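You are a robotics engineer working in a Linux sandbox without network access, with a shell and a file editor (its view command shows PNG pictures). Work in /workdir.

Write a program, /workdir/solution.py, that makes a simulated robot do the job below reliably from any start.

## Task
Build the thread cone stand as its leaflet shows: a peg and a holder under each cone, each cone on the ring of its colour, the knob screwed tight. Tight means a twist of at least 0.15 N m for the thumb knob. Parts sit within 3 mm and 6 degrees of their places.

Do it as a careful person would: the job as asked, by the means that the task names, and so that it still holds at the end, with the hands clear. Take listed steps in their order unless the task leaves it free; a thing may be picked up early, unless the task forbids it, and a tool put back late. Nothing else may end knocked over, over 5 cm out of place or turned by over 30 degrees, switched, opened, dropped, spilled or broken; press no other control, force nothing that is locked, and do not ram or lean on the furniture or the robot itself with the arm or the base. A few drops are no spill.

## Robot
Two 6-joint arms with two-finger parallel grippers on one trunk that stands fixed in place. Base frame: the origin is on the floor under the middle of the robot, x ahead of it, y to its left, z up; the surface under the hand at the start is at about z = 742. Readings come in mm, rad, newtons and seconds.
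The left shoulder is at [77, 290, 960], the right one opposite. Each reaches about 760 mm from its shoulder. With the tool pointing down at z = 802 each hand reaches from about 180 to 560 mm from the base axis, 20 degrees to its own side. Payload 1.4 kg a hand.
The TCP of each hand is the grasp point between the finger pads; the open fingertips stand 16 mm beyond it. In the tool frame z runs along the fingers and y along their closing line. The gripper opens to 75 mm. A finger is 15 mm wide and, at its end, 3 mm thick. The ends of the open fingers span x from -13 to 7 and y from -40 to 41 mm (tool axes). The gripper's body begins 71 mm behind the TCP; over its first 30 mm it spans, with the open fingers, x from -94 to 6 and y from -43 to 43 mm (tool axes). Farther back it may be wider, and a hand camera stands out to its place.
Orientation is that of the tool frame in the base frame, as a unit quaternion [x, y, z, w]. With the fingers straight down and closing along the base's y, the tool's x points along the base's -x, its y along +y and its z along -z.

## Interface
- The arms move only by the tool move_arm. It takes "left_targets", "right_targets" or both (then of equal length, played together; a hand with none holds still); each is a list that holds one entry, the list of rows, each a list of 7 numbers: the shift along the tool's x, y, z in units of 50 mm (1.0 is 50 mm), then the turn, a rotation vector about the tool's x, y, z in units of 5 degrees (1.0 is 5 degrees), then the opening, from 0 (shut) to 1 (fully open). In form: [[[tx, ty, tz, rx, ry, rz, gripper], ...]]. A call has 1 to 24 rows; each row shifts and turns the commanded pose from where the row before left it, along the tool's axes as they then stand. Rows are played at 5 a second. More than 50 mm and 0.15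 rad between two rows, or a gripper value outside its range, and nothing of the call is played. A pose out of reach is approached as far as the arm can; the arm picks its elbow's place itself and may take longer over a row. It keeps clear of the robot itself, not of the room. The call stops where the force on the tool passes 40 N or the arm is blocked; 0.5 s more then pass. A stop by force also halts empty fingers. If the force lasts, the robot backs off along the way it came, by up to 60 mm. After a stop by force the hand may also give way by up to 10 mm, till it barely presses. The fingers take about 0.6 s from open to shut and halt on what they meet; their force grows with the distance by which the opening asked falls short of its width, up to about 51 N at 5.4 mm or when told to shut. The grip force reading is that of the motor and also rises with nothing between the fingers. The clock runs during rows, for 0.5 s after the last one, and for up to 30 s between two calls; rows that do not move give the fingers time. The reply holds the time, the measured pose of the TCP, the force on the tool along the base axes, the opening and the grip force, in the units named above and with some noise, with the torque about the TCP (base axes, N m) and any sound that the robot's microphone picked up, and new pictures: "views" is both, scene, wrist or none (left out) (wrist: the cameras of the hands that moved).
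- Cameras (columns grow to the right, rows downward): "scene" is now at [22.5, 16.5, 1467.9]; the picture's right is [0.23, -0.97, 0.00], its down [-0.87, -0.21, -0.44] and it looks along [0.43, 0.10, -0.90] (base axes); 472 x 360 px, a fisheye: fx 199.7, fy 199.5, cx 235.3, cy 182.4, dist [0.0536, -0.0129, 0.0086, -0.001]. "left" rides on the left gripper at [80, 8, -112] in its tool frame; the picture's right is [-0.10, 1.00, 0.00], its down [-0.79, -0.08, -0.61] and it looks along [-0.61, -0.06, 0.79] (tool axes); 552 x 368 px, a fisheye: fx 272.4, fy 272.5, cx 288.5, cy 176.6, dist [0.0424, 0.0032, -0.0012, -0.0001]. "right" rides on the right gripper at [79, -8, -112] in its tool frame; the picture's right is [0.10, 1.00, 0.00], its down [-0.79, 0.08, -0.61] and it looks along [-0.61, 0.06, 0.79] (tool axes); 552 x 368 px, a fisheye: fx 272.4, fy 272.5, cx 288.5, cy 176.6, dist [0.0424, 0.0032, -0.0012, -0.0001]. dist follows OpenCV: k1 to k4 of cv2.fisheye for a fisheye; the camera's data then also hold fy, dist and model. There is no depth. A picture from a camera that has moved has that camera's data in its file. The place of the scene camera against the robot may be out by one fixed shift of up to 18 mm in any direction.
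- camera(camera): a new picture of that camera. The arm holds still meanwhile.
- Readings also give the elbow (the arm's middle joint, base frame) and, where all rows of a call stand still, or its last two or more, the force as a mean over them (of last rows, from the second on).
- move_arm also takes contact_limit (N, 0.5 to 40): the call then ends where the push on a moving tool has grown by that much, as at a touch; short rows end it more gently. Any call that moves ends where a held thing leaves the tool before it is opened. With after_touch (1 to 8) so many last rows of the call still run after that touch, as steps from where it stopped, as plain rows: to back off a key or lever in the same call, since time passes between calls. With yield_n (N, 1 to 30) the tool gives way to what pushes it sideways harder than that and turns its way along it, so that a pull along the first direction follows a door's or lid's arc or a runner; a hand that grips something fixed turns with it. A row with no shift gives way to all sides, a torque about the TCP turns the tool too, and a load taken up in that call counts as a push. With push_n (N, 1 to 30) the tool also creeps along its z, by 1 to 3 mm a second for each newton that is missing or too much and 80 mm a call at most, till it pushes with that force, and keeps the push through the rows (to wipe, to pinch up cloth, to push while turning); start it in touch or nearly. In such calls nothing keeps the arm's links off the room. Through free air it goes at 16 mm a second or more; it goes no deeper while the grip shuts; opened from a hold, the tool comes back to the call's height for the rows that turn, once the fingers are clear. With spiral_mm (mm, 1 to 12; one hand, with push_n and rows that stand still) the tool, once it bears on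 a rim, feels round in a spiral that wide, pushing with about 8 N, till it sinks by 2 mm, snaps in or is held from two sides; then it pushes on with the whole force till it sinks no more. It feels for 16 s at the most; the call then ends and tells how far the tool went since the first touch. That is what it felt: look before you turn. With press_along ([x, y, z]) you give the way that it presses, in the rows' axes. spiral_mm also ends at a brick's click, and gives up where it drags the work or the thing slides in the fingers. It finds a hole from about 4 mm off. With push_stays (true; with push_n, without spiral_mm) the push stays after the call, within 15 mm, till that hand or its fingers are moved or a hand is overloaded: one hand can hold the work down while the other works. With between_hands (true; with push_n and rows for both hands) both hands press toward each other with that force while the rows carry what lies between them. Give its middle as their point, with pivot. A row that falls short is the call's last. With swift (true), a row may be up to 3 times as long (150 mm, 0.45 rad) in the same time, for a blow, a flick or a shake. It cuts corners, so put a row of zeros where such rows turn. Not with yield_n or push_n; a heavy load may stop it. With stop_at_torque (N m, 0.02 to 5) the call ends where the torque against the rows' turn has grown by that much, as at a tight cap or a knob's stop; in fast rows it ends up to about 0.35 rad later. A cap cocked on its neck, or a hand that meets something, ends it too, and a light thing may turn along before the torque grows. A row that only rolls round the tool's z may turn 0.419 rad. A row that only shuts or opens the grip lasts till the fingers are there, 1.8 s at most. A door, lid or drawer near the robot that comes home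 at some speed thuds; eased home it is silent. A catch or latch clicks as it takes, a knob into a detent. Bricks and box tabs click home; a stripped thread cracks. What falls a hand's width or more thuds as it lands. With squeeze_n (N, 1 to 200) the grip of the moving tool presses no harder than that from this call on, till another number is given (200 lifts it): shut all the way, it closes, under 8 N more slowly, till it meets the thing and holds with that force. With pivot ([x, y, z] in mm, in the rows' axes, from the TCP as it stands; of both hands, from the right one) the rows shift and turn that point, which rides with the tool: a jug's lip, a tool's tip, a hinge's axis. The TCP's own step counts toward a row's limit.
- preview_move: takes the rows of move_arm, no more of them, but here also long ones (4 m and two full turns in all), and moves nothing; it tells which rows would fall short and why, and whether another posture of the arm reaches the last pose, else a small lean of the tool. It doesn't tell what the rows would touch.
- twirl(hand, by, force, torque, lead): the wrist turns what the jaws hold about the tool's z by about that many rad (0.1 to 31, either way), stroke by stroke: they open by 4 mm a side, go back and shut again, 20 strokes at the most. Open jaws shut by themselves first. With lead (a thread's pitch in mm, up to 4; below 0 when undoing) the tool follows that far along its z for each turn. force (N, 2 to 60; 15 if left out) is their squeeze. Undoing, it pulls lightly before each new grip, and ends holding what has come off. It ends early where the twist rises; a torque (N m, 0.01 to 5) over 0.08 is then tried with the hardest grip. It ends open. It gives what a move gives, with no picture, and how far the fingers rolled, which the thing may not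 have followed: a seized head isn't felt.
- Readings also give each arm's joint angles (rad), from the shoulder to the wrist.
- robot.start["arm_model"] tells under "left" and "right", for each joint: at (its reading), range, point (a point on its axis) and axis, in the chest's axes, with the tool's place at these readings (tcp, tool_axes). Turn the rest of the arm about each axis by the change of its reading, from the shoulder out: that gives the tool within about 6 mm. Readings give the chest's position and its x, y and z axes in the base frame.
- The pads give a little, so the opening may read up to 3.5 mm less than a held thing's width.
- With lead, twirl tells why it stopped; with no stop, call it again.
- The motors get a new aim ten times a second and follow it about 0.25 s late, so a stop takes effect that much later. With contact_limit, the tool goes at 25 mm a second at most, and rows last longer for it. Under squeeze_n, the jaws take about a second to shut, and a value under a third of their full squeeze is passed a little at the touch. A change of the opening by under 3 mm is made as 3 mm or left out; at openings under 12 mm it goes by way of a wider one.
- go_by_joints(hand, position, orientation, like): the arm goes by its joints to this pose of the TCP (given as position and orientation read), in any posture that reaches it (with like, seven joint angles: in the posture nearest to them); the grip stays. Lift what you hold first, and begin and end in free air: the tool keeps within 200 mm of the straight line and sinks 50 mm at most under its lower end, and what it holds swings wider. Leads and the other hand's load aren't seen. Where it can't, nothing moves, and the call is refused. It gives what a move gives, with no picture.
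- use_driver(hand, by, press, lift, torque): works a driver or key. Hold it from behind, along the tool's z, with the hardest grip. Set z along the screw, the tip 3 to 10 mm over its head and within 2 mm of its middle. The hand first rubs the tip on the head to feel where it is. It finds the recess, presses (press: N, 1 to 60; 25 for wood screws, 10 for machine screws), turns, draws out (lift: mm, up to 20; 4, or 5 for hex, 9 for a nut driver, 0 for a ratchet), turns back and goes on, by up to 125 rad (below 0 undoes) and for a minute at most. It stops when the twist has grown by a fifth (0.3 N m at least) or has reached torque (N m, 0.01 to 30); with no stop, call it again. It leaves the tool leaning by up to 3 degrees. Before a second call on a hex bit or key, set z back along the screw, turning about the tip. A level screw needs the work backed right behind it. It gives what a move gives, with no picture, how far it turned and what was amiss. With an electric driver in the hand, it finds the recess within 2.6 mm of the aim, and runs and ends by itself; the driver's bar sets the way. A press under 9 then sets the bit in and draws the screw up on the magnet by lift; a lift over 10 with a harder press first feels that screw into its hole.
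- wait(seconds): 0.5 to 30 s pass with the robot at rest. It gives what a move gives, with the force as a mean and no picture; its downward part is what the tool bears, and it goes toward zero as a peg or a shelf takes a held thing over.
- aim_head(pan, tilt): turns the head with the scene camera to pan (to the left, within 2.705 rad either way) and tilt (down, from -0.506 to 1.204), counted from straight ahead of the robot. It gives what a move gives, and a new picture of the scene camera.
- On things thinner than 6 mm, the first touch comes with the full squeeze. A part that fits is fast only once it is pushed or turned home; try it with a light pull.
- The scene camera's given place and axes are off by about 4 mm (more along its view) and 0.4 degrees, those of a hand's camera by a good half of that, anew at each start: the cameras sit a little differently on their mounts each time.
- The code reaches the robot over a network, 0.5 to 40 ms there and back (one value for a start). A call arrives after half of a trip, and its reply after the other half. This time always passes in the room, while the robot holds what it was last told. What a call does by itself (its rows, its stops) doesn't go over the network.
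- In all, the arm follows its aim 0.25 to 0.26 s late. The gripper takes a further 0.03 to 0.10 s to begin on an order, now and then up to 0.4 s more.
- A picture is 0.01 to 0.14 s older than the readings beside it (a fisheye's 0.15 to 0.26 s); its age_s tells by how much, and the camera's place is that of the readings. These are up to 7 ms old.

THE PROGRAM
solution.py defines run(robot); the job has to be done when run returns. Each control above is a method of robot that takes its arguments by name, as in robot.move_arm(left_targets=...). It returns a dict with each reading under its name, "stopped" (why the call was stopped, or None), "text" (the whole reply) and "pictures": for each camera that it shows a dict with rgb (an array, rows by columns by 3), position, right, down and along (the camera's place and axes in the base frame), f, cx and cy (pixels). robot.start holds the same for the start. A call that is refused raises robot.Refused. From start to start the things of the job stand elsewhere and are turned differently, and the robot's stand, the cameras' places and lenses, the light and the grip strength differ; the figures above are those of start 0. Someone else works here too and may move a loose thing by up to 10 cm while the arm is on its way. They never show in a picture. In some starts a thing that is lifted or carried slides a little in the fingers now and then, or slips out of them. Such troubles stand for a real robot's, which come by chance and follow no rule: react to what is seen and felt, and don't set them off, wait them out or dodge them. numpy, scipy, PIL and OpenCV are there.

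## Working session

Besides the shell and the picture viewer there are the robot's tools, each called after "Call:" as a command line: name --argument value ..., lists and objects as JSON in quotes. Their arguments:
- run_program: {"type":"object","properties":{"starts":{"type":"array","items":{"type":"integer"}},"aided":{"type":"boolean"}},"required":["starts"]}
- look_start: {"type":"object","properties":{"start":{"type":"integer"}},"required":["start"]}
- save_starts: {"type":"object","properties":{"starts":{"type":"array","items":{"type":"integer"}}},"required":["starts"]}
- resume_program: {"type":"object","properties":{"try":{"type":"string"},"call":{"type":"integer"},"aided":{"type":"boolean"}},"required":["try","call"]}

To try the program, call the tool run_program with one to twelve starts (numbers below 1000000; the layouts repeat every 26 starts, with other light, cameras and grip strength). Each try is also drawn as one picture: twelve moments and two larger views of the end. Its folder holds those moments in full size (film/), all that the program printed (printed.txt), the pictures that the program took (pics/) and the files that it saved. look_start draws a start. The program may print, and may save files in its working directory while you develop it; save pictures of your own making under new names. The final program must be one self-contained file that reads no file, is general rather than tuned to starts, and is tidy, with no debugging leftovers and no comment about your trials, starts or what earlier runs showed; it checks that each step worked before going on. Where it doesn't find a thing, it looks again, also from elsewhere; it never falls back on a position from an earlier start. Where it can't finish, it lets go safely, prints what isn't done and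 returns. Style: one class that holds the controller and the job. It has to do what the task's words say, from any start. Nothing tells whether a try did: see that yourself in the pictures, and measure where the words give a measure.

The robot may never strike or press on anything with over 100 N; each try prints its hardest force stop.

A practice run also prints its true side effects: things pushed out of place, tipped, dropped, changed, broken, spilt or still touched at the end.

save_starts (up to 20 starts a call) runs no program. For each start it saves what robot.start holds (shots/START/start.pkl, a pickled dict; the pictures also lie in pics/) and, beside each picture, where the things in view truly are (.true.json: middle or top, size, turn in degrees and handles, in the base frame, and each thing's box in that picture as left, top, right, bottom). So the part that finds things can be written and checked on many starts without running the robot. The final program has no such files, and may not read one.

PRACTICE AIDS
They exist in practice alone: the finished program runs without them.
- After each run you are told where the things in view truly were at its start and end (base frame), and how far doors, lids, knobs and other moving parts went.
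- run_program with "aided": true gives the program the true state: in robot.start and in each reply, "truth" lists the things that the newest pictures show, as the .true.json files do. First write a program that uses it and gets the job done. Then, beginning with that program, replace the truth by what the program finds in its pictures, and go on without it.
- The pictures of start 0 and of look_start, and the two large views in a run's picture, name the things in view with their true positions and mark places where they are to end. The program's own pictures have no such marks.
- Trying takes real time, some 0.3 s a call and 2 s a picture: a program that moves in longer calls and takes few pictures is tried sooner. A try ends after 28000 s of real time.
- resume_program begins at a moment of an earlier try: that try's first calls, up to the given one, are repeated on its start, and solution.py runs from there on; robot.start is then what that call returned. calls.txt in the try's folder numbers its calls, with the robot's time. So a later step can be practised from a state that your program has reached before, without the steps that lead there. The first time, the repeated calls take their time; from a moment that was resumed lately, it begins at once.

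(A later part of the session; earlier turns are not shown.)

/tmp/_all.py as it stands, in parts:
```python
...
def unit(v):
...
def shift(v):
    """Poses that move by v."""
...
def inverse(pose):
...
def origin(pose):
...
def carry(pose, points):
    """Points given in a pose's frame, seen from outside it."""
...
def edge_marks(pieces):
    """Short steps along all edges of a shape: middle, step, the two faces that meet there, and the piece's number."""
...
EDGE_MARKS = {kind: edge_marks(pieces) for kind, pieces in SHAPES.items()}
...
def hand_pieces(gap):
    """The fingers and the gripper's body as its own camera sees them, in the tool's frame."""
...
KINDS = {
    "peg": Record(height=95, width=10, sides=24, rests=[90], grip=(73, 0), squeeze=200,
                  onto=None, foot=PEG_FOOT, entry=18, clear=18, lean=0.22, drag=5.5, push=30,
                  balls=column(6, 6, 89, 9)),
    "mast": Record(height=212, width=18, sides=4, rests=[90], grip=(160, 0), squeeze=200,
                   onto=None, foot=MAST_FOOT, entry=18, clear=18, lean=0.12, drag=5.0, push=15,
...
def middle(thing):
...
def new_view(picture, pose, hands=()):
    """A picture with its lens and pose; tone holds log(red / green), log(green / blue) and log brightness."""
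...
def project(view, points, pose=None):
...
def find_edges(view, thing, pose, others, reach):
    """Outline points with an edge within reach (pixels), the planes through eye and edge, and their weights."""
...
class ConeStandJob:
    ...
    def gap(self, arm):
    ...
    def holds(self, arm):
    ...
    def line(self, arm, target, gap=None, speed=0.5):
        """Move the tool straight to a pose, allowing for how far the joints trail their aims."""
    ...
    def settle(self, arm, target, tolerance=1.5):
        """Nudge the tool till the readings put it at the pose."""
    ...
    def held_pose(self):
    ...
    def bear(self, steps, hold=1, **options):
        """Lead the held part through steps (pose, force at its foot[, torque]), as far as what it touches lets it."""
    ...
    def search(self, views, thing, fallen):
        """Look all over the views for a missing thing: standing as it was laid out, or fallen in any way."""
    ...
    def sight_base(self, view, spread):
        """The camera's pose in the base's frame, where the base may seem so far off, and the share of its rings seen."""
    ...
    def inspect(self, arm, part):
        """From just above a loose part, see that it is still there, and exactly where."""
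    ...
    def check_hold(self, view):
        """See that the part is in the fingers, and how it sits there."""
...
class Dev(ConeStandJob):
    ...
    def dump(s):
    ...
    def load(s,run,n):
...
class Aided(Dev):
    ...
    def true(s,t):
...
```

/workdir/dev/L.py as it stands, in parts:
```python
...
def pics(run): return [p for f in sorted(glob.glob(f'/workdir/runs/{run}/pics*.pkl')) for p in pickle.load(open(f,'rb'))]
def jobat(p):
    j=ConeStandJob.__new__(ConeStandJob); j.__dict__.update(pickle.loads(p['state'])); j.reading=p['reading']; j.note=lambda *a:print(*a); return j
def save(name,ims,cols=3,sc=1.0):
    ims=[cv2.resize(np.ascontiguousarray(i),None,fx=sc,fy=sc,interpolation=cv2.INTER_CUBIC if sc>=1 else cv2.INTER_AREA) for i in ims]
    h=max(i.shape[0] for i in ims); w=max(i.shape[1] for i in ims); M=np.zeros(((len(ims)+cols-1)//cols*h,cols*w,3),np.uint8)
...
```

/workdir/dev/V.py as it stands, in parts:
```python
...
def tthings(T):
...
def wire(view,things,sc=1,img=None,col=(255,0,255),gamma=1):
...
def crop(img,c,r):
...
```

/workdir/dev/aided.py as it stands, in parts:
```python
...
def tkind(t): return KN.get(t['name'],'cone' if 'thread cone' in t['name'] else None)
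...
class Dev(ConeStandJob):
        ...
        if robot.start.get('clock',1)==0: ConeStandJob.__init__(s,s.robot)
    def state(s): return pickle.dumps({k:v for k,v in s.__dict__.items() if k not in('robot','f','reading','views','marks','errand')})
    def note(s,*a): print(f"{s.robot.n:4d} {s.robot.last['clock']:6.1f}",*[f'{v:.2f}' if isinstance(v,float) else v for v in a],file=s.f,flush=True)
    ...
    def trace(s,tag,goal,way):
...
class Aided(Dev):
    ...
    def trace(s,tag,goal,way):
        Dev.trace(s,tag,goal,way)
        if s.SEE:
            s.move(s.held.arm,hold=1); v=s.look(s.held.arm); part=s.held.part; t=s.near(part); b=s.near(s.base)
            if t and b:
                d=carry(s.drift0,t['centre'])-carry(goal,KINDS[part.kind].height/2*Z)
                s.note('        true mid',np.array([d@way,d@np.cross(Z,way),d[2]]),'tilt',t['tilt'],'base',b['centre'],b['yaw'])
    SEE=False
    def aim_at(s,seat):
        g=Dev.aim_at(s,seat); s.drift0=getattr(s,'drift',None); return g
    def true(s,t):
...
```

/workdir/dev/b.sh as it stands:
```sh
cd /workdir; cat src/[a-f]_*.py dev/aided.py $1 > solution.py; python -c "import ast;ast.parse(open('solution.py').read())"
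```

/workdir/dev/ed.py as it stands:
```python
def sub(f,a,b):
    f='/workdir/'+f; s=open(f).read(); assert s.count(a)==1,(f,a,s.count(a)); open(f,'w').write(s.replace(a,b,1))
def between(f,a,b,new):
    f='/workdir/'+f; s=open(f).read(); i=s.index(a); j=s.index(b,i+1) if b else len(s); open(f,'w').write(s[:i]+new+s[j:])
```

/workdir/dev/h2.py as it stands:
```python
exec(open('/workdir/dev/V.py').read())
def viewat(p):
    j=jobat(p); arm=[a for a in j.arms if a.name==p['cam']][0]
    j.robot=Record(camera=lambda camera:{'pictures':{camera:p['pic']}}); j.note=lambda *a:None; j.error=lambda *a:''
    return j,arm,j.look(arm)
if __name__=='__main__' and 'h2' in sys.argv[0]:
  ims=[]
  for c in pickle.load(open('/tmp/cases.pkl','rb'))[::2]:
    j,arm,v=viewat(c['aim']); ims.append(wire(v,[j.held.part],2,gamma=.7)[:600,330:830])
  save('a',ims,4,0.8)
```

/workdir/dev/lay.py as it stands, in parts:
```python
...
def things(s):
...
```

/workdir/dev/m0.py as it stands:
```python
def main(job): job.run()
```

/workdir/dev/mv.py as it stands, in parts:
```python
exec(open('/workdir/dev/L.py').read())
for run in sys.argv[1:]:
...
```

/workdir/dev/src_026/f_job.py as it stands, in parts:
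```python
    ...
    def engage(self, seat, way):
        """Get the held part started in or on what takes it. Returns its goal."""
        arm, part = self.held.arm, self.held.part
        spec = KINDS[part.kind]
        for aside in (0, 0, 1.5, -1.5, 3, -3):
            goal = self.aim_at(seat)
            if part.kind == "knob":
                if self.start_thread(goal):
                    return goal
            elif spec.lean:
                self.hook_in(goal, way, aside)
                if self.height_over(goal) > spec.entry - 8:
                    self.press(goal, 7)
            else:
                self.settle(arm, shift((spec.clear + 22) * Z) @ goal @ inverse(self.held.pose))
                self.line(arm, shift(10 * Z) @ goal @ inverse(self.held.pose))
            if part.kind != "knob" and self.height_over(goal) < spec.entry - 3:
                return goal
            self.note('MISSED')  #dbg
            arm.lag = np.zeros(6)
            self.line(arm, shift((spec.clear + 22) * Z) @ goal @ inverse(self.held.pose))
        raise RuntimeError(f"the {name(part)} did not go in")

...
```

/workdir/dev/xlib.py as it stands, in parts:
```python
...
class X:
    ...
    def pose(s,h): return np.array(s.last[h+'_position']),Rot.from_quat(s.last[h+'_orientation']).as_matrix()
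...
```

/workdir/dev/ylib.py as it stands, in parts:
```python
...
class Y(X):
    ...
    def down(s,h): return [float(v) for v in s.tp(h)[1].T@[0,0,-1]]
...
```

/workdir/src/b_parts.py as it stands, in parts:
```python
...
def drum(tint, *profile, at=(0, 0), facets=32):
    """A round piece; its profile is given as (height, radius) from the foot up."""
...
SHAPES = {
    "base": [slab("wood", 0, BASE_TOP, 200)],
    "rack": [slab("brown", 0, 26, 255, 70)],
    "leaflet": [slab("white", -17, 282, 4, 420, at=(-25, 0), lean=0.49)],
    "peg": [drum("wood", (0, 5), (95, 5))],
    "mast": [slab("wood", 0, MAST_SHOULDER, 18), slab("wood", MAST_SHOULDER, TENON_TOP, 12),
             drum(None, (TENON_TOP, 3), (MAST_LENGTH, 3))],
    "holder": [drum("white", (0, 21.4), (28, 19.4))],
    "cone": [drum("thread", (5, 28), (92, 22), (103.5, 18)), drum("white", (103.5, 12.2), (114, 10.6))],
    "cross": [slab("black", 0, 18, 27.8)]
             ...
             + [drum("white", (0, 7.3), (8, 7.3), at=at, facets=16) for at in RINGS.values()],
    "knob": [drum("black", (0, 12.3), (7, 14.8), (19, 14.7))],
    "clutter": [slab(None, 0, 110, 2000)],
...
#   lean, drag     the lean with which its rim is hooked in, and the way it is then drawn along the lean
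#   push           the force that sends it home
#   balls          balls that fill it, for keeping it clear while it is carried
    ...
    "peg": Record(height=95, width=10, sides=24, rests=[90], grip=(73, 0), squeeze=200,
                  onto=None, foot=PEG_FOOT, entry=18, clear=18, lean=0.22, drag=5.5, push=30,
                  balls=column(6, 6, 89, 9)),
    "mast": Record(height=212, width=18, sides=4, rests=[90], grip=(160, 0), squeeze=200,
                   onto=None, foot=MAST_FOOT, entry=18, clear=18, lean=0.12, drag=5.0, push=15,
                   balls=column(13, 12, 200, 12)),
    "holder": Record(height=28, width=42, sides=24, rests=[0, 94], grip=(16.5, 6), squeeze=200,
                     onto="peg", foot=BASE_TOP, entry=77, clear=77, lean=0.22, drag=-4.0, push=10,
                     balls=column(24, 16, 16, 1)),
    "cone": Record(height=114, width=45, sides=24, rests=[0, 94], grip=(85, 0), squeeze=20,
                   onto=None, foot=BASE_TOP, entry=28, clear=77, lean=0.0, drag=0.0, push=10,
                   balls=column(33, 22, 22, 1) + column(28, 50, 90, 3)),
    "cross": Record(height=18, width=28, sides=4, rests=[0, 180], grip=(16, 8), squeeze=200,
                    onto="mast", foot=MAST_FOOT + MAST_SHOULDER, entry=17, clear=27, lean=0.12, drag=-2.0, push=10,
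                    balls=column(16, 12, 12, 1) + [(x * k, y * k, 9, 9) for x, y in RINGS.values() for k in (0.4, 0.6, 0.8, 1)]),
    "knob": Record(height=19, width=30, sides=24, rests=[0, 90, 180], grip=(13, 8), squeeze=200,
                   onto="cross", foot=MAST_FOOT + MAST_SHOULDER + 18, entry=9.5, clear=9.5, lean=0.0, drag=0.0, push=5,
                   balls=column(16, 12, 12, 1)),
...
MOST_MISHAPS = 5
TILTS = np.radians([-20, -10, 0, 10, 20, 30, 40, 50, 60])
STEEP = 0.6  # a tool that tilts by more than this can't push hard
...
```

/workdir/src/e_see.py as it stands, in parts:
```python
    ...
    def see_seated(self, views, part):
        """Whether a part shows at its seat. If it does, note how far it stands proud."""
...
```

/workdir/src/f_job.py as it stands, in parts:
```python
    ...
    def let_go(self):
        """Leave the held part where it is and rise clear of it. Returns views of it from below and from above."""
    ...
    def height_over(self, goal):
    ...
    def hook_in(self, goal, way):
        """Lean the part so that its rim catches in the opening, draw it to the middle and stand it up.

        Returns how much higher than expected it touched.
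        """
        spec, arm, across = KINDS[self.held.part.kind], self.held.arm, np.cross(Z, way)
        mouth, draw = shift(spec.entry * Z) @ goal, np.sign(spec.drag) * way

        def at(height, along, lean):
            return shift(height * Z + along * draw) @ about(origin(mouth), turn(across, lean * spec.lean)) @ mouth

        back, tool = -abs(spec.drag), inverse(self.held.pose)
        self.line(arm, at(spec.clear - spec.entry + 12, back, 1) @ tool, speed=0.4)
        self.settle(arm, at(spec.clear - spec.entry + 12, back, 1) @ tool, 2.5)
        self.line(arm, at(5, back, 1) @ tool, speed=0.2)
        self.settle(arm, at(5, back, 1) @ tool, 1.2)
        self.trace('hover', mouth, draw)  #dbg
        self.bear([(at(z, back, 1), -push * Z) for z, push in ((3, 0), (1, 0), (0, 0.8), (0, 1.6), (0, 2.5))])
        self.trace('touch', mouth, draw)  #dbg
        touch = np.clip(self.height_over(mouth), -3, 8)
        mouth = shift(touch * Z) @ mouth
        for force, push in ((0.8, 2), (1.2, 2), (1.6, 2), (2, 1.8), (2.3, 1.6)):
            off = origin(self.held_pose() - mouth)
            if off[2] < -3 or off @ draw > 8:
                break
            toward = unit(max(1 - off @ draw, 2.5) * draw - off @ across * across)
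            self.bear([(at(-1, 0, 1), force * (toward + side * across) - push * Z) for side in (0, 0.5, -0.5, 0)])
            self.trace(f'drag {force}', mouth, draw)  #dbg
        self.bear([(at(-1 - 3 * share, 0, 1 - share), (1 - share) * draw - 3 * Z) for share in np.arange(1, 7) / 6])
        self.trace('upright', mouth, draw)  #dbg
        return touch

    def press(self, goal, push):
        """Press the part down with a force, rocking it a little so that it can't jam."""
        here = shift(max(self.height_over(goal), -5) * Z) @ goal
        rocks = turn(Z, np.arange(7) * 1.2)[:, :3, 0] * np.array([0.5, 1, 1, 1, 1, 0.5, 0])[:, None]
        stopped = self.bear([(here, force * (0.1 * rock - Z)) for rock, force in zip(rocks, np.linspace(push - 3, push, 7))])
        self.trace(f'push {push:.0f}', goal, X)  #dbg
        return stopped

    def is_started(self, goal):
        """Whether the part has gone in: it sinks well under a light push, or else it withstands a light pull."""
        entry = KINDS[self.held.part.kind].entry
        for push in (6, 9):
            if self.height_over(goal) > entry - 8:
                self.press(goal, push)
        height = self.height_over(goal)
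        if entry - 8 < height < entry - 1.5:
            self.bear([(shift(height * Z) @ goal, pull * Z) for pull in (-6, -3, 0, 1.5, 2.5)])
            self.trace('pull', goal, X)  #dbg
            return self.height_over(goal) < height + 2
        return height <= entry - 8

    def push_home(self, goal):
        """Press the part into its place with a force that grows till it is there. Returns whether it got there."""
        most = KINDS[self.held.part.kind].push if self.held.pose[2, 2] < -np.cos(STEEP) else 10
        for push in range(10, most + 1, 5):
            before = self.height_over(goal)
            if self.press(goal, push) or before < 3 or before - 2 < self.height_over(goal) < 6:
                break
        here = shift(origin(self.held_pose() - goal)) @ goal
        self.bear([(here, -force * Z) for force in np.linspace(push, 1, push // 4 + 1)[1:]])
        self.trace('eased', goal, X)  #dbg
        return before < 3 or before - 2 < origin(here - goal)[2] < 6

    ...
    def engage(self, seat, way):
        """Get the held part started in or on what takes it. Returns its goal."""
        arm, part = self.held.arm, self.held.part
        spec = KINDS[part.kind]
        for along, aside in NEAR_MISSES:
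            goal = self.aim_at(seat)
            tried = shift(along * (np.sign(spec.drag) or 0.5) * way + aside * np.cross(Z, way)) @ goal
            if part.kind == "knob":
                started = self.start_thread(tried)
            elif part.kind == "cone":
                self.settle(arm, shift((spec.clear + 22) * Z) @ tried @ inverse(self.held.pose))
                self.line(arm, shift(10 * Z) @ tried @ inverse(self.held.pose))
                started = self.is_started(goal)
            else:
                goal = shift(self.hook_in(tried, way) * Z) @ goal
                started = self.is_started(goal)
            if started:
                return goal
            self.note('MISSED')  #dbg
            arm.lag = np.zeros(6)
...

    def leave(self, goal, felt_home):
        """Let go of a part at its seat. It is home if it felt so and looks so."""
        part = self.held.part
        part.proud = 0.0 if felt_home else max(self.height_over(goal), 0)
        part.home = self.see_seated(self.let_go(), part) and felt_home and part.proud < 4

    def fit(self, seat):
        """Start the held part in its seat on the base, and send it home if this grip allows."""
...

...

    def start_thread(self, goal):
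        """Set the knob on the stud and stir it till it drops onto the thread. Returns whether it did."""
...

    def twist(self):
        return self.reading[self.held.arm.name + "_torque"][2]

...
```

```bash
cd /workdir; ls /tmp/cases.pkl /tmp/aims.pkl; cat dev/h1.py | head -20; cat dev/h3.py | head -30; cat > /tmp/q.py <<'E'
exec(open('/workdir/dev/h2.py').read())
ims=[]
for p in pics('027_start53'):
    if p['n'] in (63,79,94):
        j,arm,v=viewat(p); ims.append(wire(v,[j.held.part],2,gamma=.7)[:600,330:830])
save('a',ims,3,0.9)
E
python /tmp/q.py
```

```text
/tmp/aims.pkl
/tmp/cases.pkl
exec(open('/workdir/dev/V.py').read())
import re
ims=[]; cases=[]
for s in (11,30,31,32,34,36):
    P={p['n']:p for p in pics(f'026_start{s}')}
    L=open(f'/workdir/runs/026_start{s}/notes.txt').read().split('\n')
    for i,l in enumerate(L):
        if '=====' in l:
            tilt=l.split()[5]; ns=[int(x.split()[0]) for x in L[i:] if ' hold ' in x][:2]; ni=[int(x.split()[0]) for x in L[i:] if ' inspect ' in x][0]
            cases.append(dict(s=s,tilt=tilt,insp=P[ni],lift=P[ns[0]],aim=P[ns[1]]))
pickle.dump(cases,open('/tmp/cases.pkl','wb'))
exec(open('/workdir/dev/h2.py').read())
R=[]
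for c in pickle.load(open('/tmp/cases.pkl','rb')):
    j,arm,v=viewat(c['aim']); part=j.held.part
    cam,share=j.sight_base(v,4); seen=v.pose@inverse(cam)
    T=tthings(c['aim']['truth']); tb=[t for t in T if t.kind=='base'][0]
    tp=max([t for t in T if t.kind=='peg'],key=lambda t:t.t['centre'][2])
    true=carry(seen@inverse(tb.pose),tp.t['centre'])
    tool=j.tool(arm); tt=carry(inverse(tool),true); o=f"{c['s']} {c['tilt'][:3]} {share:.2f}"; r=[]
    for key in('lift','aim'):
        j,arm,v=viewat(c[key]); part=j.held.part; tool=j.tool(arm)
        if key=='lift': H0=j.held.pose
        j.held.pose=H0; part.pose=tool@H0
        pads = tool @ turn(Y, np.arctan2(j.held.pose[0, 2], j.held.pose[2, 2]))
        def err(P): return pads[:3,:3].T@(carry(P,47.5*Z)-carry(tool,tt))
        if key=='lift': o+=f" prior {err(part.pose)}"; r.append(err(part.pose))
        for sp in eval(sys.argv[1]):
            f=locate([v],part,j.known(part),pads,sp); o+=f" {err(f.pose)} {f.score:.2f}"; r.append(err(f.pose))
    print(o); R.append(r)
print(np.sqrt((np.array(R)**2).mean(0)).round(2).tolist(), np.array(R).mean(0).round(2).tolist())
```

View /workdir/v/a.png

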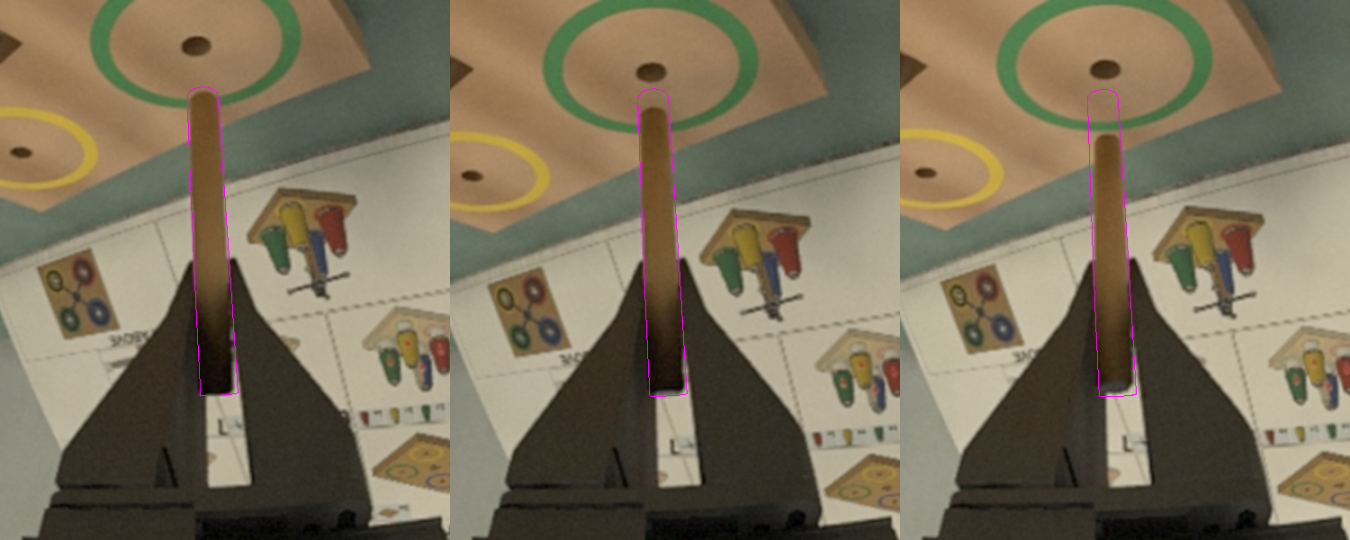

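```bash
cd /workdir; cat > dev/k1.py <<'E'
exec(open('/workdir/dev/h2.py').read())
import re
C=[]
for run in sorted(glob.glob('/workdir/runs/02[67]_*')):
    run=os.path.basename(run); P={p['n']:p for p in pics(run)}
    L=open(f'/workdir/runs/{run}/notes.txt').read().split('\n'); k=0
    for l in L:
        if ' gripped ' in l: k=0
        if ' hold ' in l:
            p=P[int(l.split()[0])]; j=jobat(p); m=re.search(r'err (\[.*?\]) tilt (\S+)/(\S+)',l)
            if m: C.append(dict(run=run,k=k,p=p,kind=j.held.part.kind,tilt=np.degrees(np.arctan2(-inverse(j.held.pose)[2,0],-j.held.pose[2,2])),err=np.fromstring(m[1][1:-1],sep=' '),t0=float(m[2]),t1=float(m[3]))); k+=1
pickle.dump(C,open('/tmp/holds.pkl','wb'))
print(len(C))
for c in C:
    if abs(c['t0']-c['t1'])>2 or (c['k']>0 and np.abs(c['err']).max()>2.5): print(c['run'],c['p']['n'],c['k'],c['kind'],round(c['tilt']),c['err'],c['t0'],c['t1'])
E
python dev/k1.py
```

```text
280
026_start11 240 1 peg 10 [-2.2  2.8  0.6] 0.5 1.0
026_start31 63 1 peg 40 [ 4.5 -3.  -2.8] 0.4 1.0
026_start31 92 2 peg 40 [ 4.3 -3.3 -3.7] 0.7 1.0
026_start31 120 3 peg 40 [ 3.8 -3.3 -3.4] 0.6 0.0
026_start31 179 1 peg 50 [ 3.1 -2.  -3. ] 1.9 2.0
026_start31 209 2 peg 50 [ 3.2 -3.1 -3.4] 2.6 3.0
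026_start31 239 3 peg 50 [ 4.4 -4.3 -3.5] 3.0 2.0
026_start31 269 4 peg 50 [ 5.3 -4.1 -3.6] 2.7 1.0
026_start31 301 5 peg 50 [ 6.  -5.8 -3.4] 2.8 2.0
026_start31 332 6 peg 50 [ 6.7 -7.1 -4.1] 3.1 4.0
026_start31 389 1 peg -10 [-0.4  0.8 -3.6] 1.8 2.0
026_start34 226 1 peg 20 [ 0.6 -2.  -2.9] 0.7 1.0
026_start36 171 1 peg 20 [ 0.9 -2.8 -2.9] 3.6 3.0
026_start36 200 2 peg 20 [ 0.7 -2.2 -2.2] 4.0 1.0
027_start53 79 2 peg 40 [-2.   0.7 -0.9] 0.9 6.0
027_start53 94 3 peg 40 [-4.5  2.4 -2. ] 0.6 18.0
027_start53 106 4 peg 40 [-6.8  3.7 -3.3] 0.6 26.0
027_start53 117 5 peg 40 [-7.6  4.4 -4.7] 0.5 29.0
027_start53 128 6 peg 40 [-7.8  4.3 -6.7] 0.6 32.0
027_start54 392 8 holder 30 [-3.9 -1.4 -2.9] 0.3 3.0
027_start54 412 9 holder 30 [-1.7 -0.5  0.5] 0.5 3.0
027_start54 422 10 holder 29 [-1.3  0.5  1. ] 0.3 3.0
027_start54 432 11 holder 29 [-1.4 -0.1  0.6] 0.2 4.0
027_start54 443 12 holder 29 [-1.1 -0.   0.4] 0.5 4.0
027_start54 452 13 holder 29 [-1.9 -0.3  0.8] 0.5 4.0
027_start54 463 14 holder 29 [-1.4  0.1  1.4] 0.1 4.0
027_start54 489 1 cone 50 [ 5.6 -1.4  0.3] 0.8 0.0
027_start54 511 1 cone 60 [-4.   7.3  3.4] 0.5 1.0
027_start54 519 2 cone 60 [-3.4  5.7  2.6] 1.0 3.0
027_start54 525 3 cone 60 [-2.4  6.1  3.5] 1.2 5.0
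027_start54 531 4 cone 60 [-3.2  6.3  3.9] 0.9 5.0
027_start54 538 5 cone 60 [-2.5  6.4  3.7] 1.2 6.0
027_start54 544 6 cone 60 [-2.2  6.2  3.1] 1.3 8.0
027_start54 550 7 cone 60 [-1.7  8.5  2.1] 1.0 11.0
027_start54 573 1 cone 30 [ 2.7  2.3 -0.9] 0.2 0.0
027_start54 612 1 cone 60 [-0.  -5.6  0.8] 0.9 0.0
027_start57 430 1 cone 10 [ 3.   0.8 -4.1] 0.3 1.0
027_start57 494 1 cone 40 [ 3.2  0.5 -1.5] 0.8 0.0
027_start60 421 1 cone 10 [ 0.2  2.8 -1.9] 0.1 0.0
027_start60 441 1 cone 40 [ 2.3  3.1 -0.6] 0.8 0.0
027_start60 538 1 knob 36 [ 5.7 -0.2 -1.8] 0.1 6.0
027_start61 482 1 cone 40 [ 4.2 -3.  -2.5] 0.4 1.0
027_start64 482 1 cone 51 [-1.1 -5.2  2.5] 1.1 1.0
027_start64 540 1 cone 60 [ 1.2  4.5 -0. ] 1.0 1.0
027_start64 548 2 cone 60 [-0.3  3.   2.8] 2.0 1.0
027_start64 580 1 cone 50 [2.9 1.5 0.2] 1.2 0.0
027_start64 628 1 knob 36 [ 4.2  2.4 -1.3] 0.3 6.0
027_start67 389 1 cone 60 [0.8 7.5 0. ] 1.2 1.0
027_start67 472 1 cone 40 [2.7 2.7 0. ] 1.3 1.0
```

```bash
cd /workdir; cat > /tmp/q.py <<'E'
exec(open('/workdir/dev/h2.py').read())
ims=[]
for c in pickle.load(open('/tmp/holds.pkl','rb')):
    if (c['run'][-2:],c['p']['n']) in [('54',511),('67',389),('61',482),('57',430),('60',538),('64',628),('60',498),('64',227)] and c['run'][:3]=='027':
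        j,arm,v=viewat(c['p']); ims.append(wire(v,[j.held.part],2,gamma=.6)[60:520,370:790])
save('a',ims,4,0.85)
E
python /tmp/q.py; grep -A5 '===== blue cone' runs/027_start67/notes.txt | cut -c1-170
```

```text
 378  639.6 ===== blue cone right 60.00 36.55 [ 584.5 -215.4  742. ] blue
 381  649.5 inspect [ 5.6  2.5 -1.9] 0.69 0.59 err [ 6.   2.4 -2.4] tilt 0.0/0
 385  657.0 gripped [-0.7 -0.5 -1.5] 42.30 17.30
 387  658.9 hold [-1.2  0.2  0.3] [-0.  0. -0.] 0.80 0.81 err [ 6.4  0.3 -1.7] tilt 1.4/1 -> [ 5.2  0.2 -1.4] tilt 1.5/1 gap 42.30
 387  658.9 bring blue cone 27.85 [ 0.2  1.  -0. ]
 389  663.0 NO BASE 0.00 0.00
```

View /workdir/v/a.png

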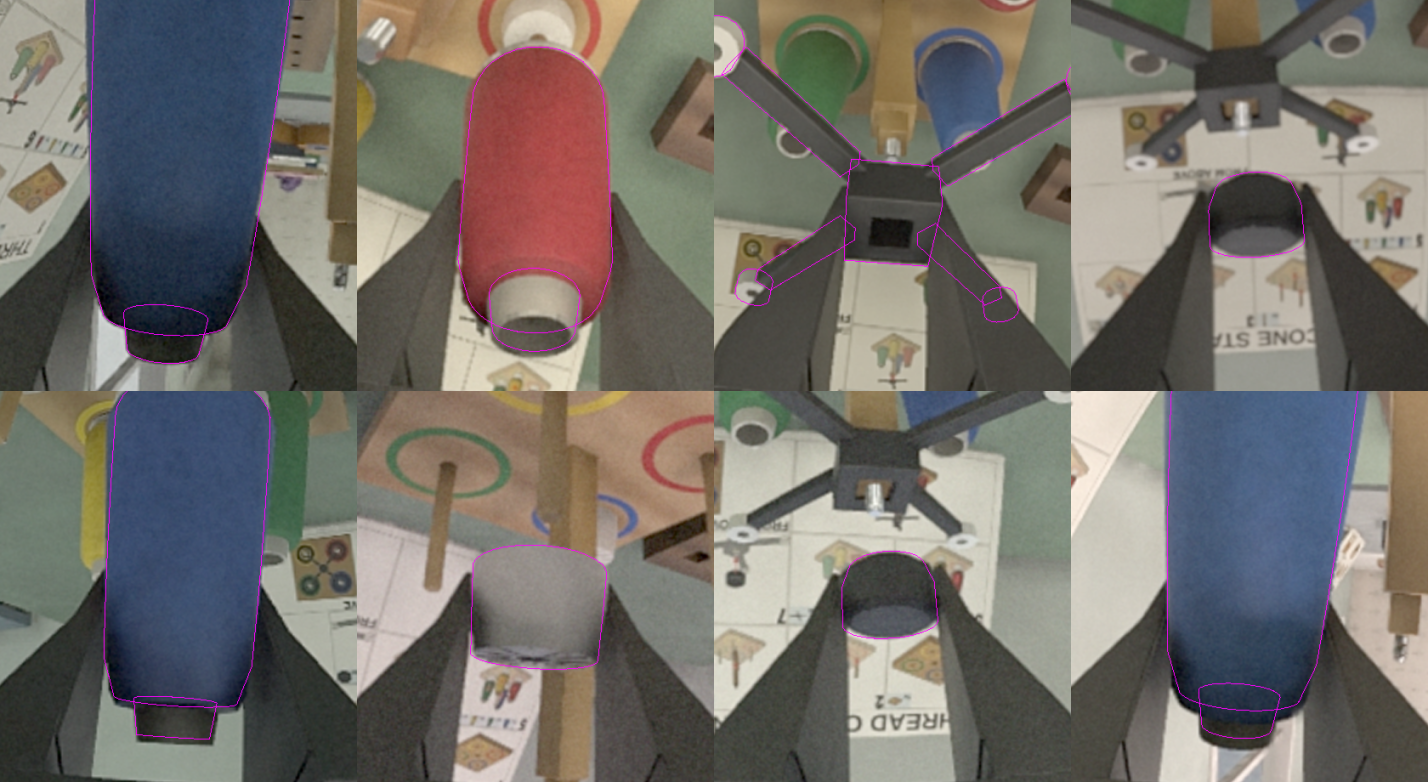

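```bash
cd /workdir; cat > dev/k2.py <<'E'
# collect (view, true things) for pictures in which the rings fix the camera
exec(open('/workdir/dev/h2.py').read())
out=[]
for run in sorted(glob.glob('/workdir/runs/027_*')):
    for p in pics(os.path.basename(run)):
        if p['cam']=='scene' or p['n']<190: continue
        j,arm,v=viewat(p); T=tthings(p['truth']); tb=[t for t in T if t.kind=='base']
        if not tb or j.base.pose is None: continue
        cam,share=j.sight_base(v,4)
        if share<0.3: continue
        D=tb[0].pose@cam@inverse(v.pose); v.pose=D@v.pose; v.hands[0].pose=D@v.hands[0].pose
        out.append(dict(run=run[-2:],n=p['n'],pic=p['pic'],pose=v.pose,hand=v.hands[0].pose,gap=j.gap(arm),truth=p['truth'],ref=np.median(np.vstack(j.table_tones[arm.name]),0)))
pickle.dump(out,open('/tmp/fixed.pkl','wb')); print(len(out))
print([t for t in out[0]['truth'] if 'thread cone' in t['name']][:1])
E
time python dev/k2.py; python - <<'E'
import json,glob,collections
S=collections.defaultdict(set)
for f in glob.glob('/workdir/shots/*/pics/*.true.json'):
    d=json.load(open(f)); d=d if isinstance(d,list) else d.get('things',d)
    for t in d:
        if 'cone' in t['name'] or 'knob' in t['name']: S[t['name']].add(tuple(t['size']))
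print({k:sorted(v)[:6] for k,v in S.items()})
E
```

```text
199
[{'name': 'red thread cone', 'centre': [478.0, -281.0, 794.0], 'size': [58.0, 58.0, 114.0], 'yaw': 29.0, 'tilt': 0, 'foot_top_z': [737.0, 851.0]}]
{'cone stand base': [(200.0, 200.0, 26.0)], 'cone holder': [(43.0, 43.0, 28.0)], 'red thread cone': [(58.0, 58.0, 114.0)], 'yellow thread cone': [(58.0, 58.0, 114.0)], 'green thread cone': [(58.0, 58.0, 114.0)], 'blue thread cone': [(58.0, 58.0, 114.0)], 'thumb knob': [(30.0, 30.0, 19.0)]}
real	0m58.838s
user	0m57.817s
sys	0m0.972s
```

```bash
cd /workdir; cat > dev/k3.py <<'E'
# silhouette offsets (true edge minus model, mm) by height, at true poses
exec(open('/workdir/dev/h2.py').read())
import collections
R=collections.defaultdict(list)
for d in pickle.load(open('/tmp/fixed.pkl','rb')):
    v=new_view(d['pic'],d['pose'],[Record(kind='hand',pose=d['hand'],pieces=hand_pieces(d['gap']))]); v.tone=v.tone-d['ref']; T=tthings(d['truth'])
    for t in T:
        if t.kind not in sys.argv[1:] or t.t['tilt']>1 or np.linalg.norm(middle(t)-origin(v.pose))>260: continue
        pts,nor,tr=find_edges(v,t,t.pose,[o for o in T if o is not t]+v.hands,5)
        if len(pts)<10: continue
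        n=unit(nor); off=-((carry(t.pose,pts)-origin(v.pose))*n).sum(1)
        for p,o,w,nn in zip(pts,off,tr,n):
            if w>.3: R[t.kind,int(round(p[2]/(10 if KINDS[t.kind].height>50 else 3))),int(round(np.hypot(*p[:2])/5)),int(round(nn[2]*1.4))].append((o,p[2],np.hypot(*p[:2]),nn[2]))
for k in sorted(R):
    a=np.array(R[k])
    if len(a)>25: print(k[0],len(a),'off,z,r,nz',np.median(a,0).round(2).tolist())
E
python dev/k3.py cone holder knob
```

```text
cone 844 off,z,r,nz [-1.9, 5.0, 27.9, -0.68]
cone 635 off,z,r,nz [-0.61, 5.0, 27.9, -0.09]
cone 109 off,z,r,nz [1.14, 14.89, 27.32, 0.07]
cone 240 off,z,r,nz [0.88, 6.98, 27.86, 0.07]
cone 229 off,z,r,nz [0.82, 22.8, 26.77, 0.07]
cone 361 off,z,r,nz [0.57, 30.7, 26.23, 0.07]
cone 241 off,z,r,nz [0.27, 38.61, 25.68, 0.07]
cone 358 off,z,r,nz [-0.13, 50.48, 24.86, 0.07]
cone 235 off,z,r,nz [-0.5, 58.39, 24.32, 0.07]
cone 360 off,z,r,nz [-0.76, 70.25, 23.5, 0.07]
cone 238 off,z,r,nz [-1.14, 80.14, 22.82, 0.07]
cone 665 off,z,r,nz [-1.22, 92.0, 21.92, 0.15]
cone 361 off,z,r,nz [-0.31, 99.19, 19.5, 0.33]
cone 461 off,z,r,nz [-0.11, 103.5, 17.91, 0.82]
cone 227 off,z,r,nz [0.07, 112.25, 10.87, 0.15]
cone 751 off,z,r,nz [-0.21, 114.0, 10.55, 0.94]
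holder 4281 off,z,r,nz [0.21, 0.0, 21.32, -0.74]
holder 2459 off,z,r,nz [0.22, 0.0, 21.32, -0.07]
holder 422 off,z,r,nz [0.5, 3.82, 21.13, 0.07]
holder 423 off,z,r,nz [0.73, 6.36, 20.95, 0.07]
holder 414 off,z,r,nz [0.74, 8.91, 20.76, 0.07]
holder 405 off,z,r,nz [0.62, 11.45, 20.58, 0.07]
holder 393 off,z,r,nz [0.43, 14.0, 20.4, 0.07]
holder 779 off,z,r,nz [0.18, 19.09, 20.04, 0.07]
holder 391 off,z,r,nz [-0.13, 21.64, 19.85, 0.07]
holder 390 off,z,r,nz [-0.45, 24.18, 19.67, 0.07]
holder 1593 off,z,r,nz [-0.57, 28.0, 19.33, 0.18]
holder 4747 off,z,r,nz [-0.44, 28.0, 19.33, 0.83]
```

```bash
cd /workdir; cat > /tmp/e.py <<'E'
import sys; sys.path.insert(0,'/workdir/dev')
from ed import *
sub('src/b_parts.py','drum("white", (0, 21.4), (28, 19.4))','drum("white", (0, 21.6), (8, 21.7), (28, 18.8))')
sub('src/b_parts.py','(5, 28), (92, 22), (103.5, 18)','(8.5, 28.2), (11, 28.9), (94, 20.3), (103.5, 18)')
sub('src/b_parts.py','[drum("black", (0, 12.3), (7, 14.8), (19, 14.7))]','[drum("black", (5, 14.8), (19, 14.8)), drum("black", (0, 10), (5, 10))]')
sub('src/b_parts.py','height=114, width=45','height=114, width=43')
E
python /tmp/e.py; python dev/k3.py cone | head -4; cat > /tmp/q.py <<'E'
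exec(open('/workdir/dev/h2.py').read())
ims=[]
for run in ('027_start57','027_start60','027_start64'):
    L=open(f'/workdir/runs/{run}/notes.txt').read().split('\n'); i=[k for k,l in enumerate(L) if '===== knob' in l][0]
    ns=[int(l.split()[0]) for l in L[i:] if ' inspect ' in l or ' hold ' in l][:2]; P={p['n']:p for p in pics(run)}
    for n in ns:
        j,arm,v=viewat(P[n]); j.note=print; k=j.things[-1]; j.look=lambda a:v
        j.check_hold(v) if j.held else j.inspect(arm,k)
        c=(project(v,middle(k))+.5)*4-.5
        ims.append(crop(wire(v,[k],4,gamma=.5),c,150))
save('a',ims[::2]+ims[1::2],3,1)
E
python /tmp/q.py
```

```text
cone 886 off,z,r,nz [0.5, 8.5, 28.1, -0.68]
cone 897 off,z,r,nz [-0.18, 11.0, 28.8, -0.06]
cone 348 off,z,r,nz [-0.01, 20.43, 27.92, 0.1]
cone 248 off,z,r,nz [-0.04, 31.75, 26.75, 0.1]Traceback (most recent call last):
  File "/tmp/q.py", line 8, in <module>
    j.check_hold(v) if j.held else j.inspect(arm,k)
                                   ~~~~~~~~~^^^^^^^
  File "/tmp/_all.py", line 1160, in inspect
    found = locate([self.look(arm)], part, self.known(part), shift(middle(part)), [4.5, 4.5, 2.5, 0, 0, 2])
  File "/tmp/_all.py", line 635, in locate
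    y = np.r_[seek(views, hidden, thing, frame, spreads) / (spreads + 1e-9), 0]
              ~~~~^^^^^^^^^^^^^^^^^^^^^^^^^^^^^^^^^^^^^^
  File "/tmp/_all.py", line 615, in seek
    scores = match(views, hidden, thing, nudged(thing, frame, tried), reach)[0]
             ~~~~~^^^^^^^^^^^^^^^^^^^^^^^^^^^^^^^^^^^^^^^^^^^^^^^^^^^^^^^^^^
  File "/tmp/_all.py", line 565, in match
    line = outline(view, thing, poses)
  File "/tmp/_all.py", line 549, in outline
    tints = np.array([TINTS[tint or "table"] for tint in tints_of(thing)])[pieces[mark]]
            ~~~~~~~~~~~~~~~~~~~~~~~~~~~~~~~~~~~~~~~~~~~~~~~~~~~~~~~~~~~~~~^^^^^^^^^^^^^^
IndexError: index 1 is out of bounds for axis 0 with size 1
```

View /workdir/v/a.png

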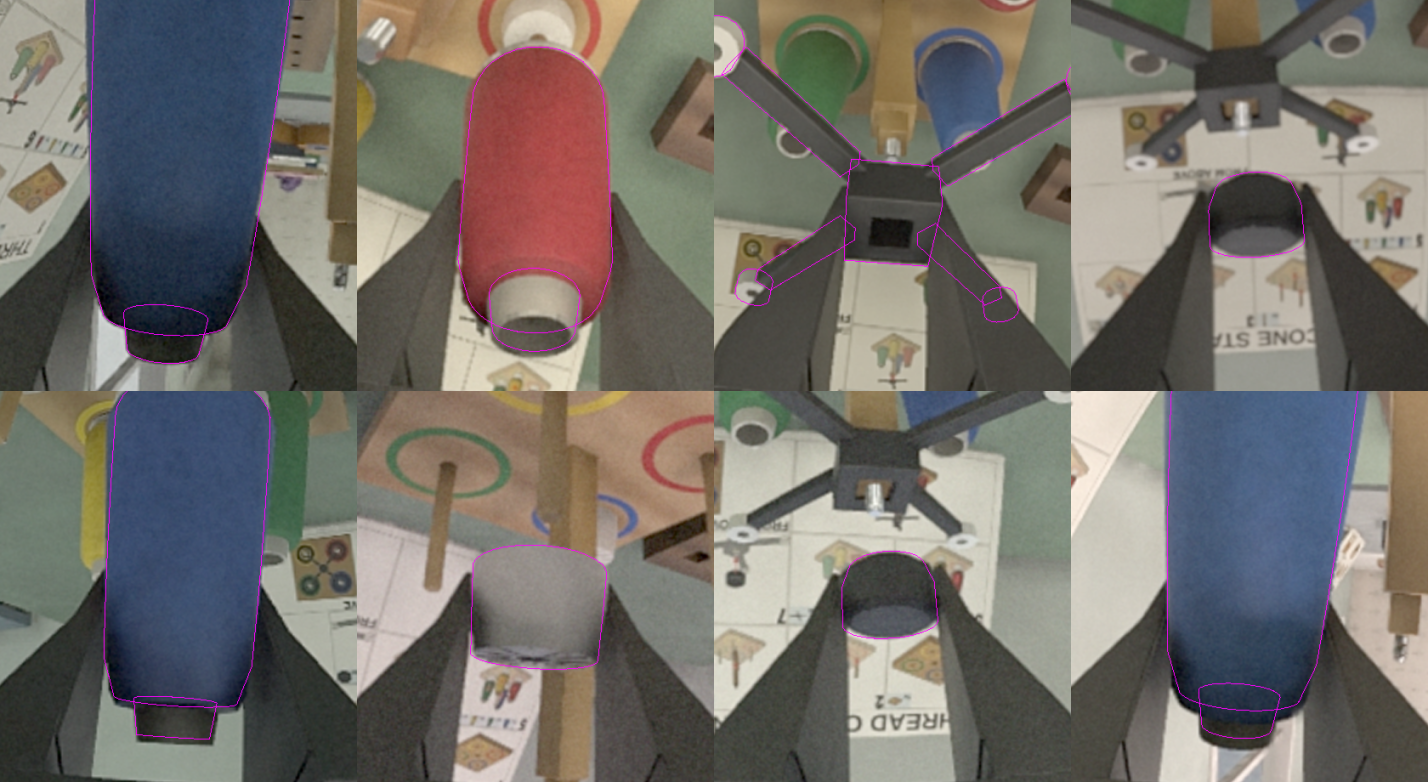

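```bash
cd /workdir; cat > /tmp/e.py <<'E'
import sys; sys.path.insert(0,'/workdir/dev')
from ed import *
sub('dev/L.py',"j.note=lambda *a:print(*a); return j","j.note=lambda *a:print(*a)\n    for t in j.things: t.pieces=SHAPES[t.kind]\n    return j")
sub('src/b_parts.py','(8.5, 28.2), (11, 28.9)','(7.8, 28.0), (11, 28.9)')
E
python /tmp/e.py; rm v/a.png; python /tmp/q.py
```

```text
inspect [-1.8  2.  -2.5] 0.7930797295318561 1.0 err 
hold [0.7 0.  0. ] [-0.  0. -0.] 0.8064268822590348 0.8495143861964249 err  ->  gap 28.9
inspect [ 0.7  1.2 -2.5] 0.8099274860872081 1.0 err 
hold [ 1.8 -0.1  0.7] [-0.  0. -0.] 0.7780560571092957 0.8277220980305595 err  ->  gap 29.0
inspect [ 1.7  2.6 -2.8] 0.7896804400006511 1.0 err 
hold [ 0.9 -0.1  0.1] [-0.  0.  0.] 0.7913390280019794 0.8855991509111503 err  ->  gap 29.0
```

View /workdir/v/a.png

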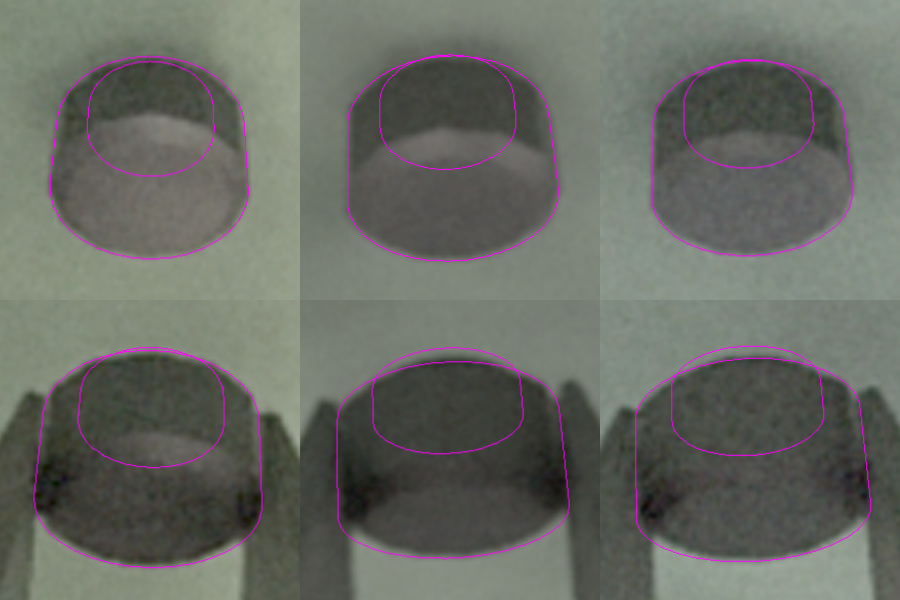

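```bash
cd /workdir; cat > /tmp/q.py <<'E'
exec(open('/workdir/dev/h2.py').read())
PP=[]
for run in ('027_start57','027_start60','027_start64'):
    L=open(f'/workdir/runs/{run}/notes.txt').read().split('\n'); i=[k for k,l in enumerate(L) if '===== knob' in l][0]
    ns=[int(l.split()[0]) for l in L[i:] if ' inspect ' in l or ' hold ' in l][:2]; P={p['n']:p for p in pics(run)}; PP+=[P[n] for n in ns]
for lo,r in ((3,14.7),(4,14.7),(5,14.7),(4,14.4)):
    SHAPES['knob']=[drum("black",(lo,r),(19,r)),drum(None,(0,8),(lo,8))]; EDGE_MARKS['knob']=edge_marks(SHAPES['knob']); o=[]
    for p in PP:
        j,arm,v=viewat(p); j.note=lambda *a:o.append(f"{a[1]} {a[2] if a[0]=='inspect' else a[3]:.2f}"); k=j.things[-1]; j.look=lambda a:v
        j.check_hold(v) if j.held else j.inspect(arm,k)
    print(lo,r,*o)
E
python /tmp/q.py
```

```text
3 14.7 [-0.9  3.6 -3.6] 0.94 [1.6 0.2 0. ] 0.89 [ 3.3  1.7 -3.9] 0.96 [2.3 0.8 0.9] 0.83 [ 3.2  4.4 -4. ] 0.93 [ 0.4 -0.3  0.1] 0.83
4 14.7 [-1.4  2.7 -2.9] 0.94 [1.2 0.1 0. ] 0.91 [ 1.7  1.4 -3. ] 0.96 [ 1.8 -0.1  0.7] 0.86 [ 2.4  3.4 -3.3] 0.93 [ 1.3 -0.2  0.2] 0.87
5 14.7 [-2.   1.6 -2.1] 0.94 [0.6 0.1 0. ] 0.90 [ 0.2  1.  -2.1] 0.96 [ 1.4 -0.1  0.6] 0.88 [ 1.4  2.2 -2.5] 0.92 [ 0.6 -0.1  0.1] 0.88
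4 14.4 [-2.   1.6 -1.6] 0.94 [1.  0.1 0.1] 0.91 [ 0.5  1.  -2. ] 0.96 [ 1.7 -0.   0.7] 0.86 [ 1.7  2.4 -2.3] 0.92 [ 1.1 -0.1  0.2] 0.87
```

```bash
cd /workdir; cat > /tmp/e.py <<'E'
import sys; sys.path.insert(0,'/workdir/dev')
from ed import *
B='src/b_parts.py'; F='src/f_job.py'; S='src/e_see.py'; V='src/c_vision.py'
sub(B,'[drum("black", (5, 14.8), (19, 14.8)), drum("black", (0, 10), (5, 10))]','[drum("black", (5.5, 14.6), (19, 14.6)), drum(None, (0, 8), (5.5, 8))]')
sub(B,"#   push           the force","#   wobble         how far what takes it can be drawn along with it\n#   sink           how far it sinks below its entry at the least, once it is in\n#   push           the force")
sub(B,'lean=0.22, drag=5.5, push=30','lean=0.22, drag=5.5, wobble=0, sink=8, push=30')
sub(B,'lean=0.12, drag=5.0, push=15','lean=0.12, drag=5.0, wobble=0, sink=8, push=15')
sub(B,'lean=0.22, drag=-4.0, push=10','lean=0.22, drag=-3.0, wobble=4, sink=8, push=10')
sub(B,'lean=0.0, drag=0.0, push=10','lean=0.0, drag=0.0, wobble=4, sink=8, push=10')
sub(B,'lean=0.12, drag=-2.0, push=10','lean=0.12, drag=-0.5, wobble=6, sink=8, push=10')
sub(B,'entry=9.5, clear=9.5, lean=0.0, drag=0.0, push=5','entry=9, clear=9, lean=0.22, drag=-2.5, wobble=6, sink=1.3, push=5')
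sub(B,'[-20, -10, 0, 10, 20, 30, 40, 50, 60]','[-20, -10, 0, 10, 20, 30, 35, 40, 45, 50, 60]')
between(F,'        self.settle(arm, at(spec.clear - spec.entry + 12','    def press(','''        self.settle(arm, at(spec.clear - spec.entry + 12, back, 1) @ tool, 2.5)
        for height in sorted({spec.clear - spec.entry + 5, 5}, reverse=True):
            self.line(arm, at(height, back, 1) @ tool, speed=0.2)
            if self.height_over(mouth) > 8.5 > height and spec.clear > spec.entry:
                return None
            self.settle(arm, at(height, back, 1) @ tool, 1.2)
            self.trace('hover', mouth, draw)  #dbg
        self.bear([(at(z, back, 1), -push * Z) for z, push in ((3, 0), (1, 0), (0, 0.8), (0, 1.6), (0, 2.5))])
        self.trace('touch', mouth, draw)  #dbg
        touch = np.clip(self.height_over(mouth), -3, 8)
        mouth, along = shift(touch * Z) @ mouth, back / 3
        for force in DRAGS[:5 + spec.wobble // 2]:
            off = origin(self.held_pose() - mouth)
            if off[2] < -min(spec.sink + 1, 3) or off @ draw > 8 + spec.wobble:
                break
            aside = -np.clip(off @ across / 4, -0.5, 0.5)
            self.bear([(at(-1, along, 1), force * draw + (aside + side) * across - 2 * Z) for side in (0, 0.7, -0.7, 0)])
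            self.trace(f'drag {force}', mouth, draw)  #dbg
            along = np.clip(origin(self.held_pose() - mouth) @ draw, 0, spec.wobble)
        self.bear([(at(-1 - min(spec.sink + 1, 3) * share, max(along, 0), 1 - share), (1 - share) * draw - 3 * Z)
                   for share in np.arange(1, 7) / 6])
        self.trace('upright', mouth, draw)  #dbg
        return shift(touch * Z) @ goal

''')
sub(F,"Returns how much higher than expected it touched.","Returns the goal, with its height set by the touch; None if the part was held up on its way down.")
between(F,'    def is_started(','    def push_home(','''    def is_started(self, goal):
        """Whether the part has gone in: it sinks well under a light push, or else it withstands a light pull."""
        spec = KINDS[self.held.part.kind]
        for push in (6, 9) if spec.push > 9 else (4,):
            if self.height_over(goal) > spec.entry - 8:
                self.press(goal, push)
        height = self.height_over(goal)
        if spec.entry - spec.sink < height < spec.entry - 1.5 and spec.push > 10:
            self.bear([(shift(height * Z) @ goal, pull * Z) for pull in (-6, -3, 0, 1.5, 2.5)])
            self.trace('pull', goal, X)  #dbg
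            return self.height_over(goal) < height + 2
        return height <= spec.entry - spec.sink

''')
between(F,'            if part.kind == "knob":\n                started','            self.note(\'MISSED\')','''            if spec.lean:
                felt = self.hook_in(tried, way)
            else:
                self.settle(arm, shift((spec.clear + 22) * Z) @ tried @ inverse(self.held.pose))
                self.line(arm, shift(10 * Z) @ tried @ inverse(self.held.pose))
                felt = tried
            if felt is not None and self.is_started(shift(origin(felt - tried)) @ goal):
                return shift(origin(felt - tried)) @ goal
''')
between(F,'    def start_thread(','    def twist(','')
between(F,'    def leave(','    def fit(','''    def leave(self, goal, felt_home):
        """Let go of a part at its seat. It is home if it looks so, and felt so unless it slides home by itself."""
        part = self.held.part
        part.proud = 0.0 if felt_home else max(self.height_over(goal), 0)
        part.home = self.see_seated(self.let_go(), part) and (felt_home or KINDS[part.kind].push == 10) and part.proud < 4

''')
open('/workdir/dev/m7.py','w').write('''def main(job):
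    job.SEE=False; job.LIMIT=700
    for t in job.things:
        if t.kind in ('peg','holder','cone'): t.home=True
    f=job.fetch
    def fetch(kind):
        job.SEE=kind=='knob'; f(kind)
    job.fetch=fetch
    g=job.finish
    def finish(p):
        job.SEE=False; g(p)
    job.finish=finish
    job.run()
''')
sub('dev/aided.py',"'marks','errand')","'marks','errand','fetch','finish')")
sub('dev/aided.py',"""                s.note('        true mid',np.array([d@way,d@np.cross(Z,way),d[2]]),'tilt',t['tilt'],'base',b['centre'],b['yaw'])""",
"""                s.note('        true mid',np.array([d@way,d@np.cross(Z,way),d[2]]),'tilt',t['tilt'],'base',b['centre'],b['yaw'])
            c=[u for u in s.robot.truth if tkind(u)=='cross']
            if t and c and part.kind=='knob':
                d=np.subtract(t['centre'],c[0]['centre'])-9*Z-9.5*s.held_pose()[:3,2]; s.note('  R',np.array([d@way,d@np.cross(Z,way),d[2]]).round())""")
sub('dev/aided.py',"            if t and b:\n                d=carry","            if t and b and part.kind!='knob':\n                d=carry")
E
python /tmp/e.py; sh dev/b.sh dev/m7.py
```

```text
(no output)
```

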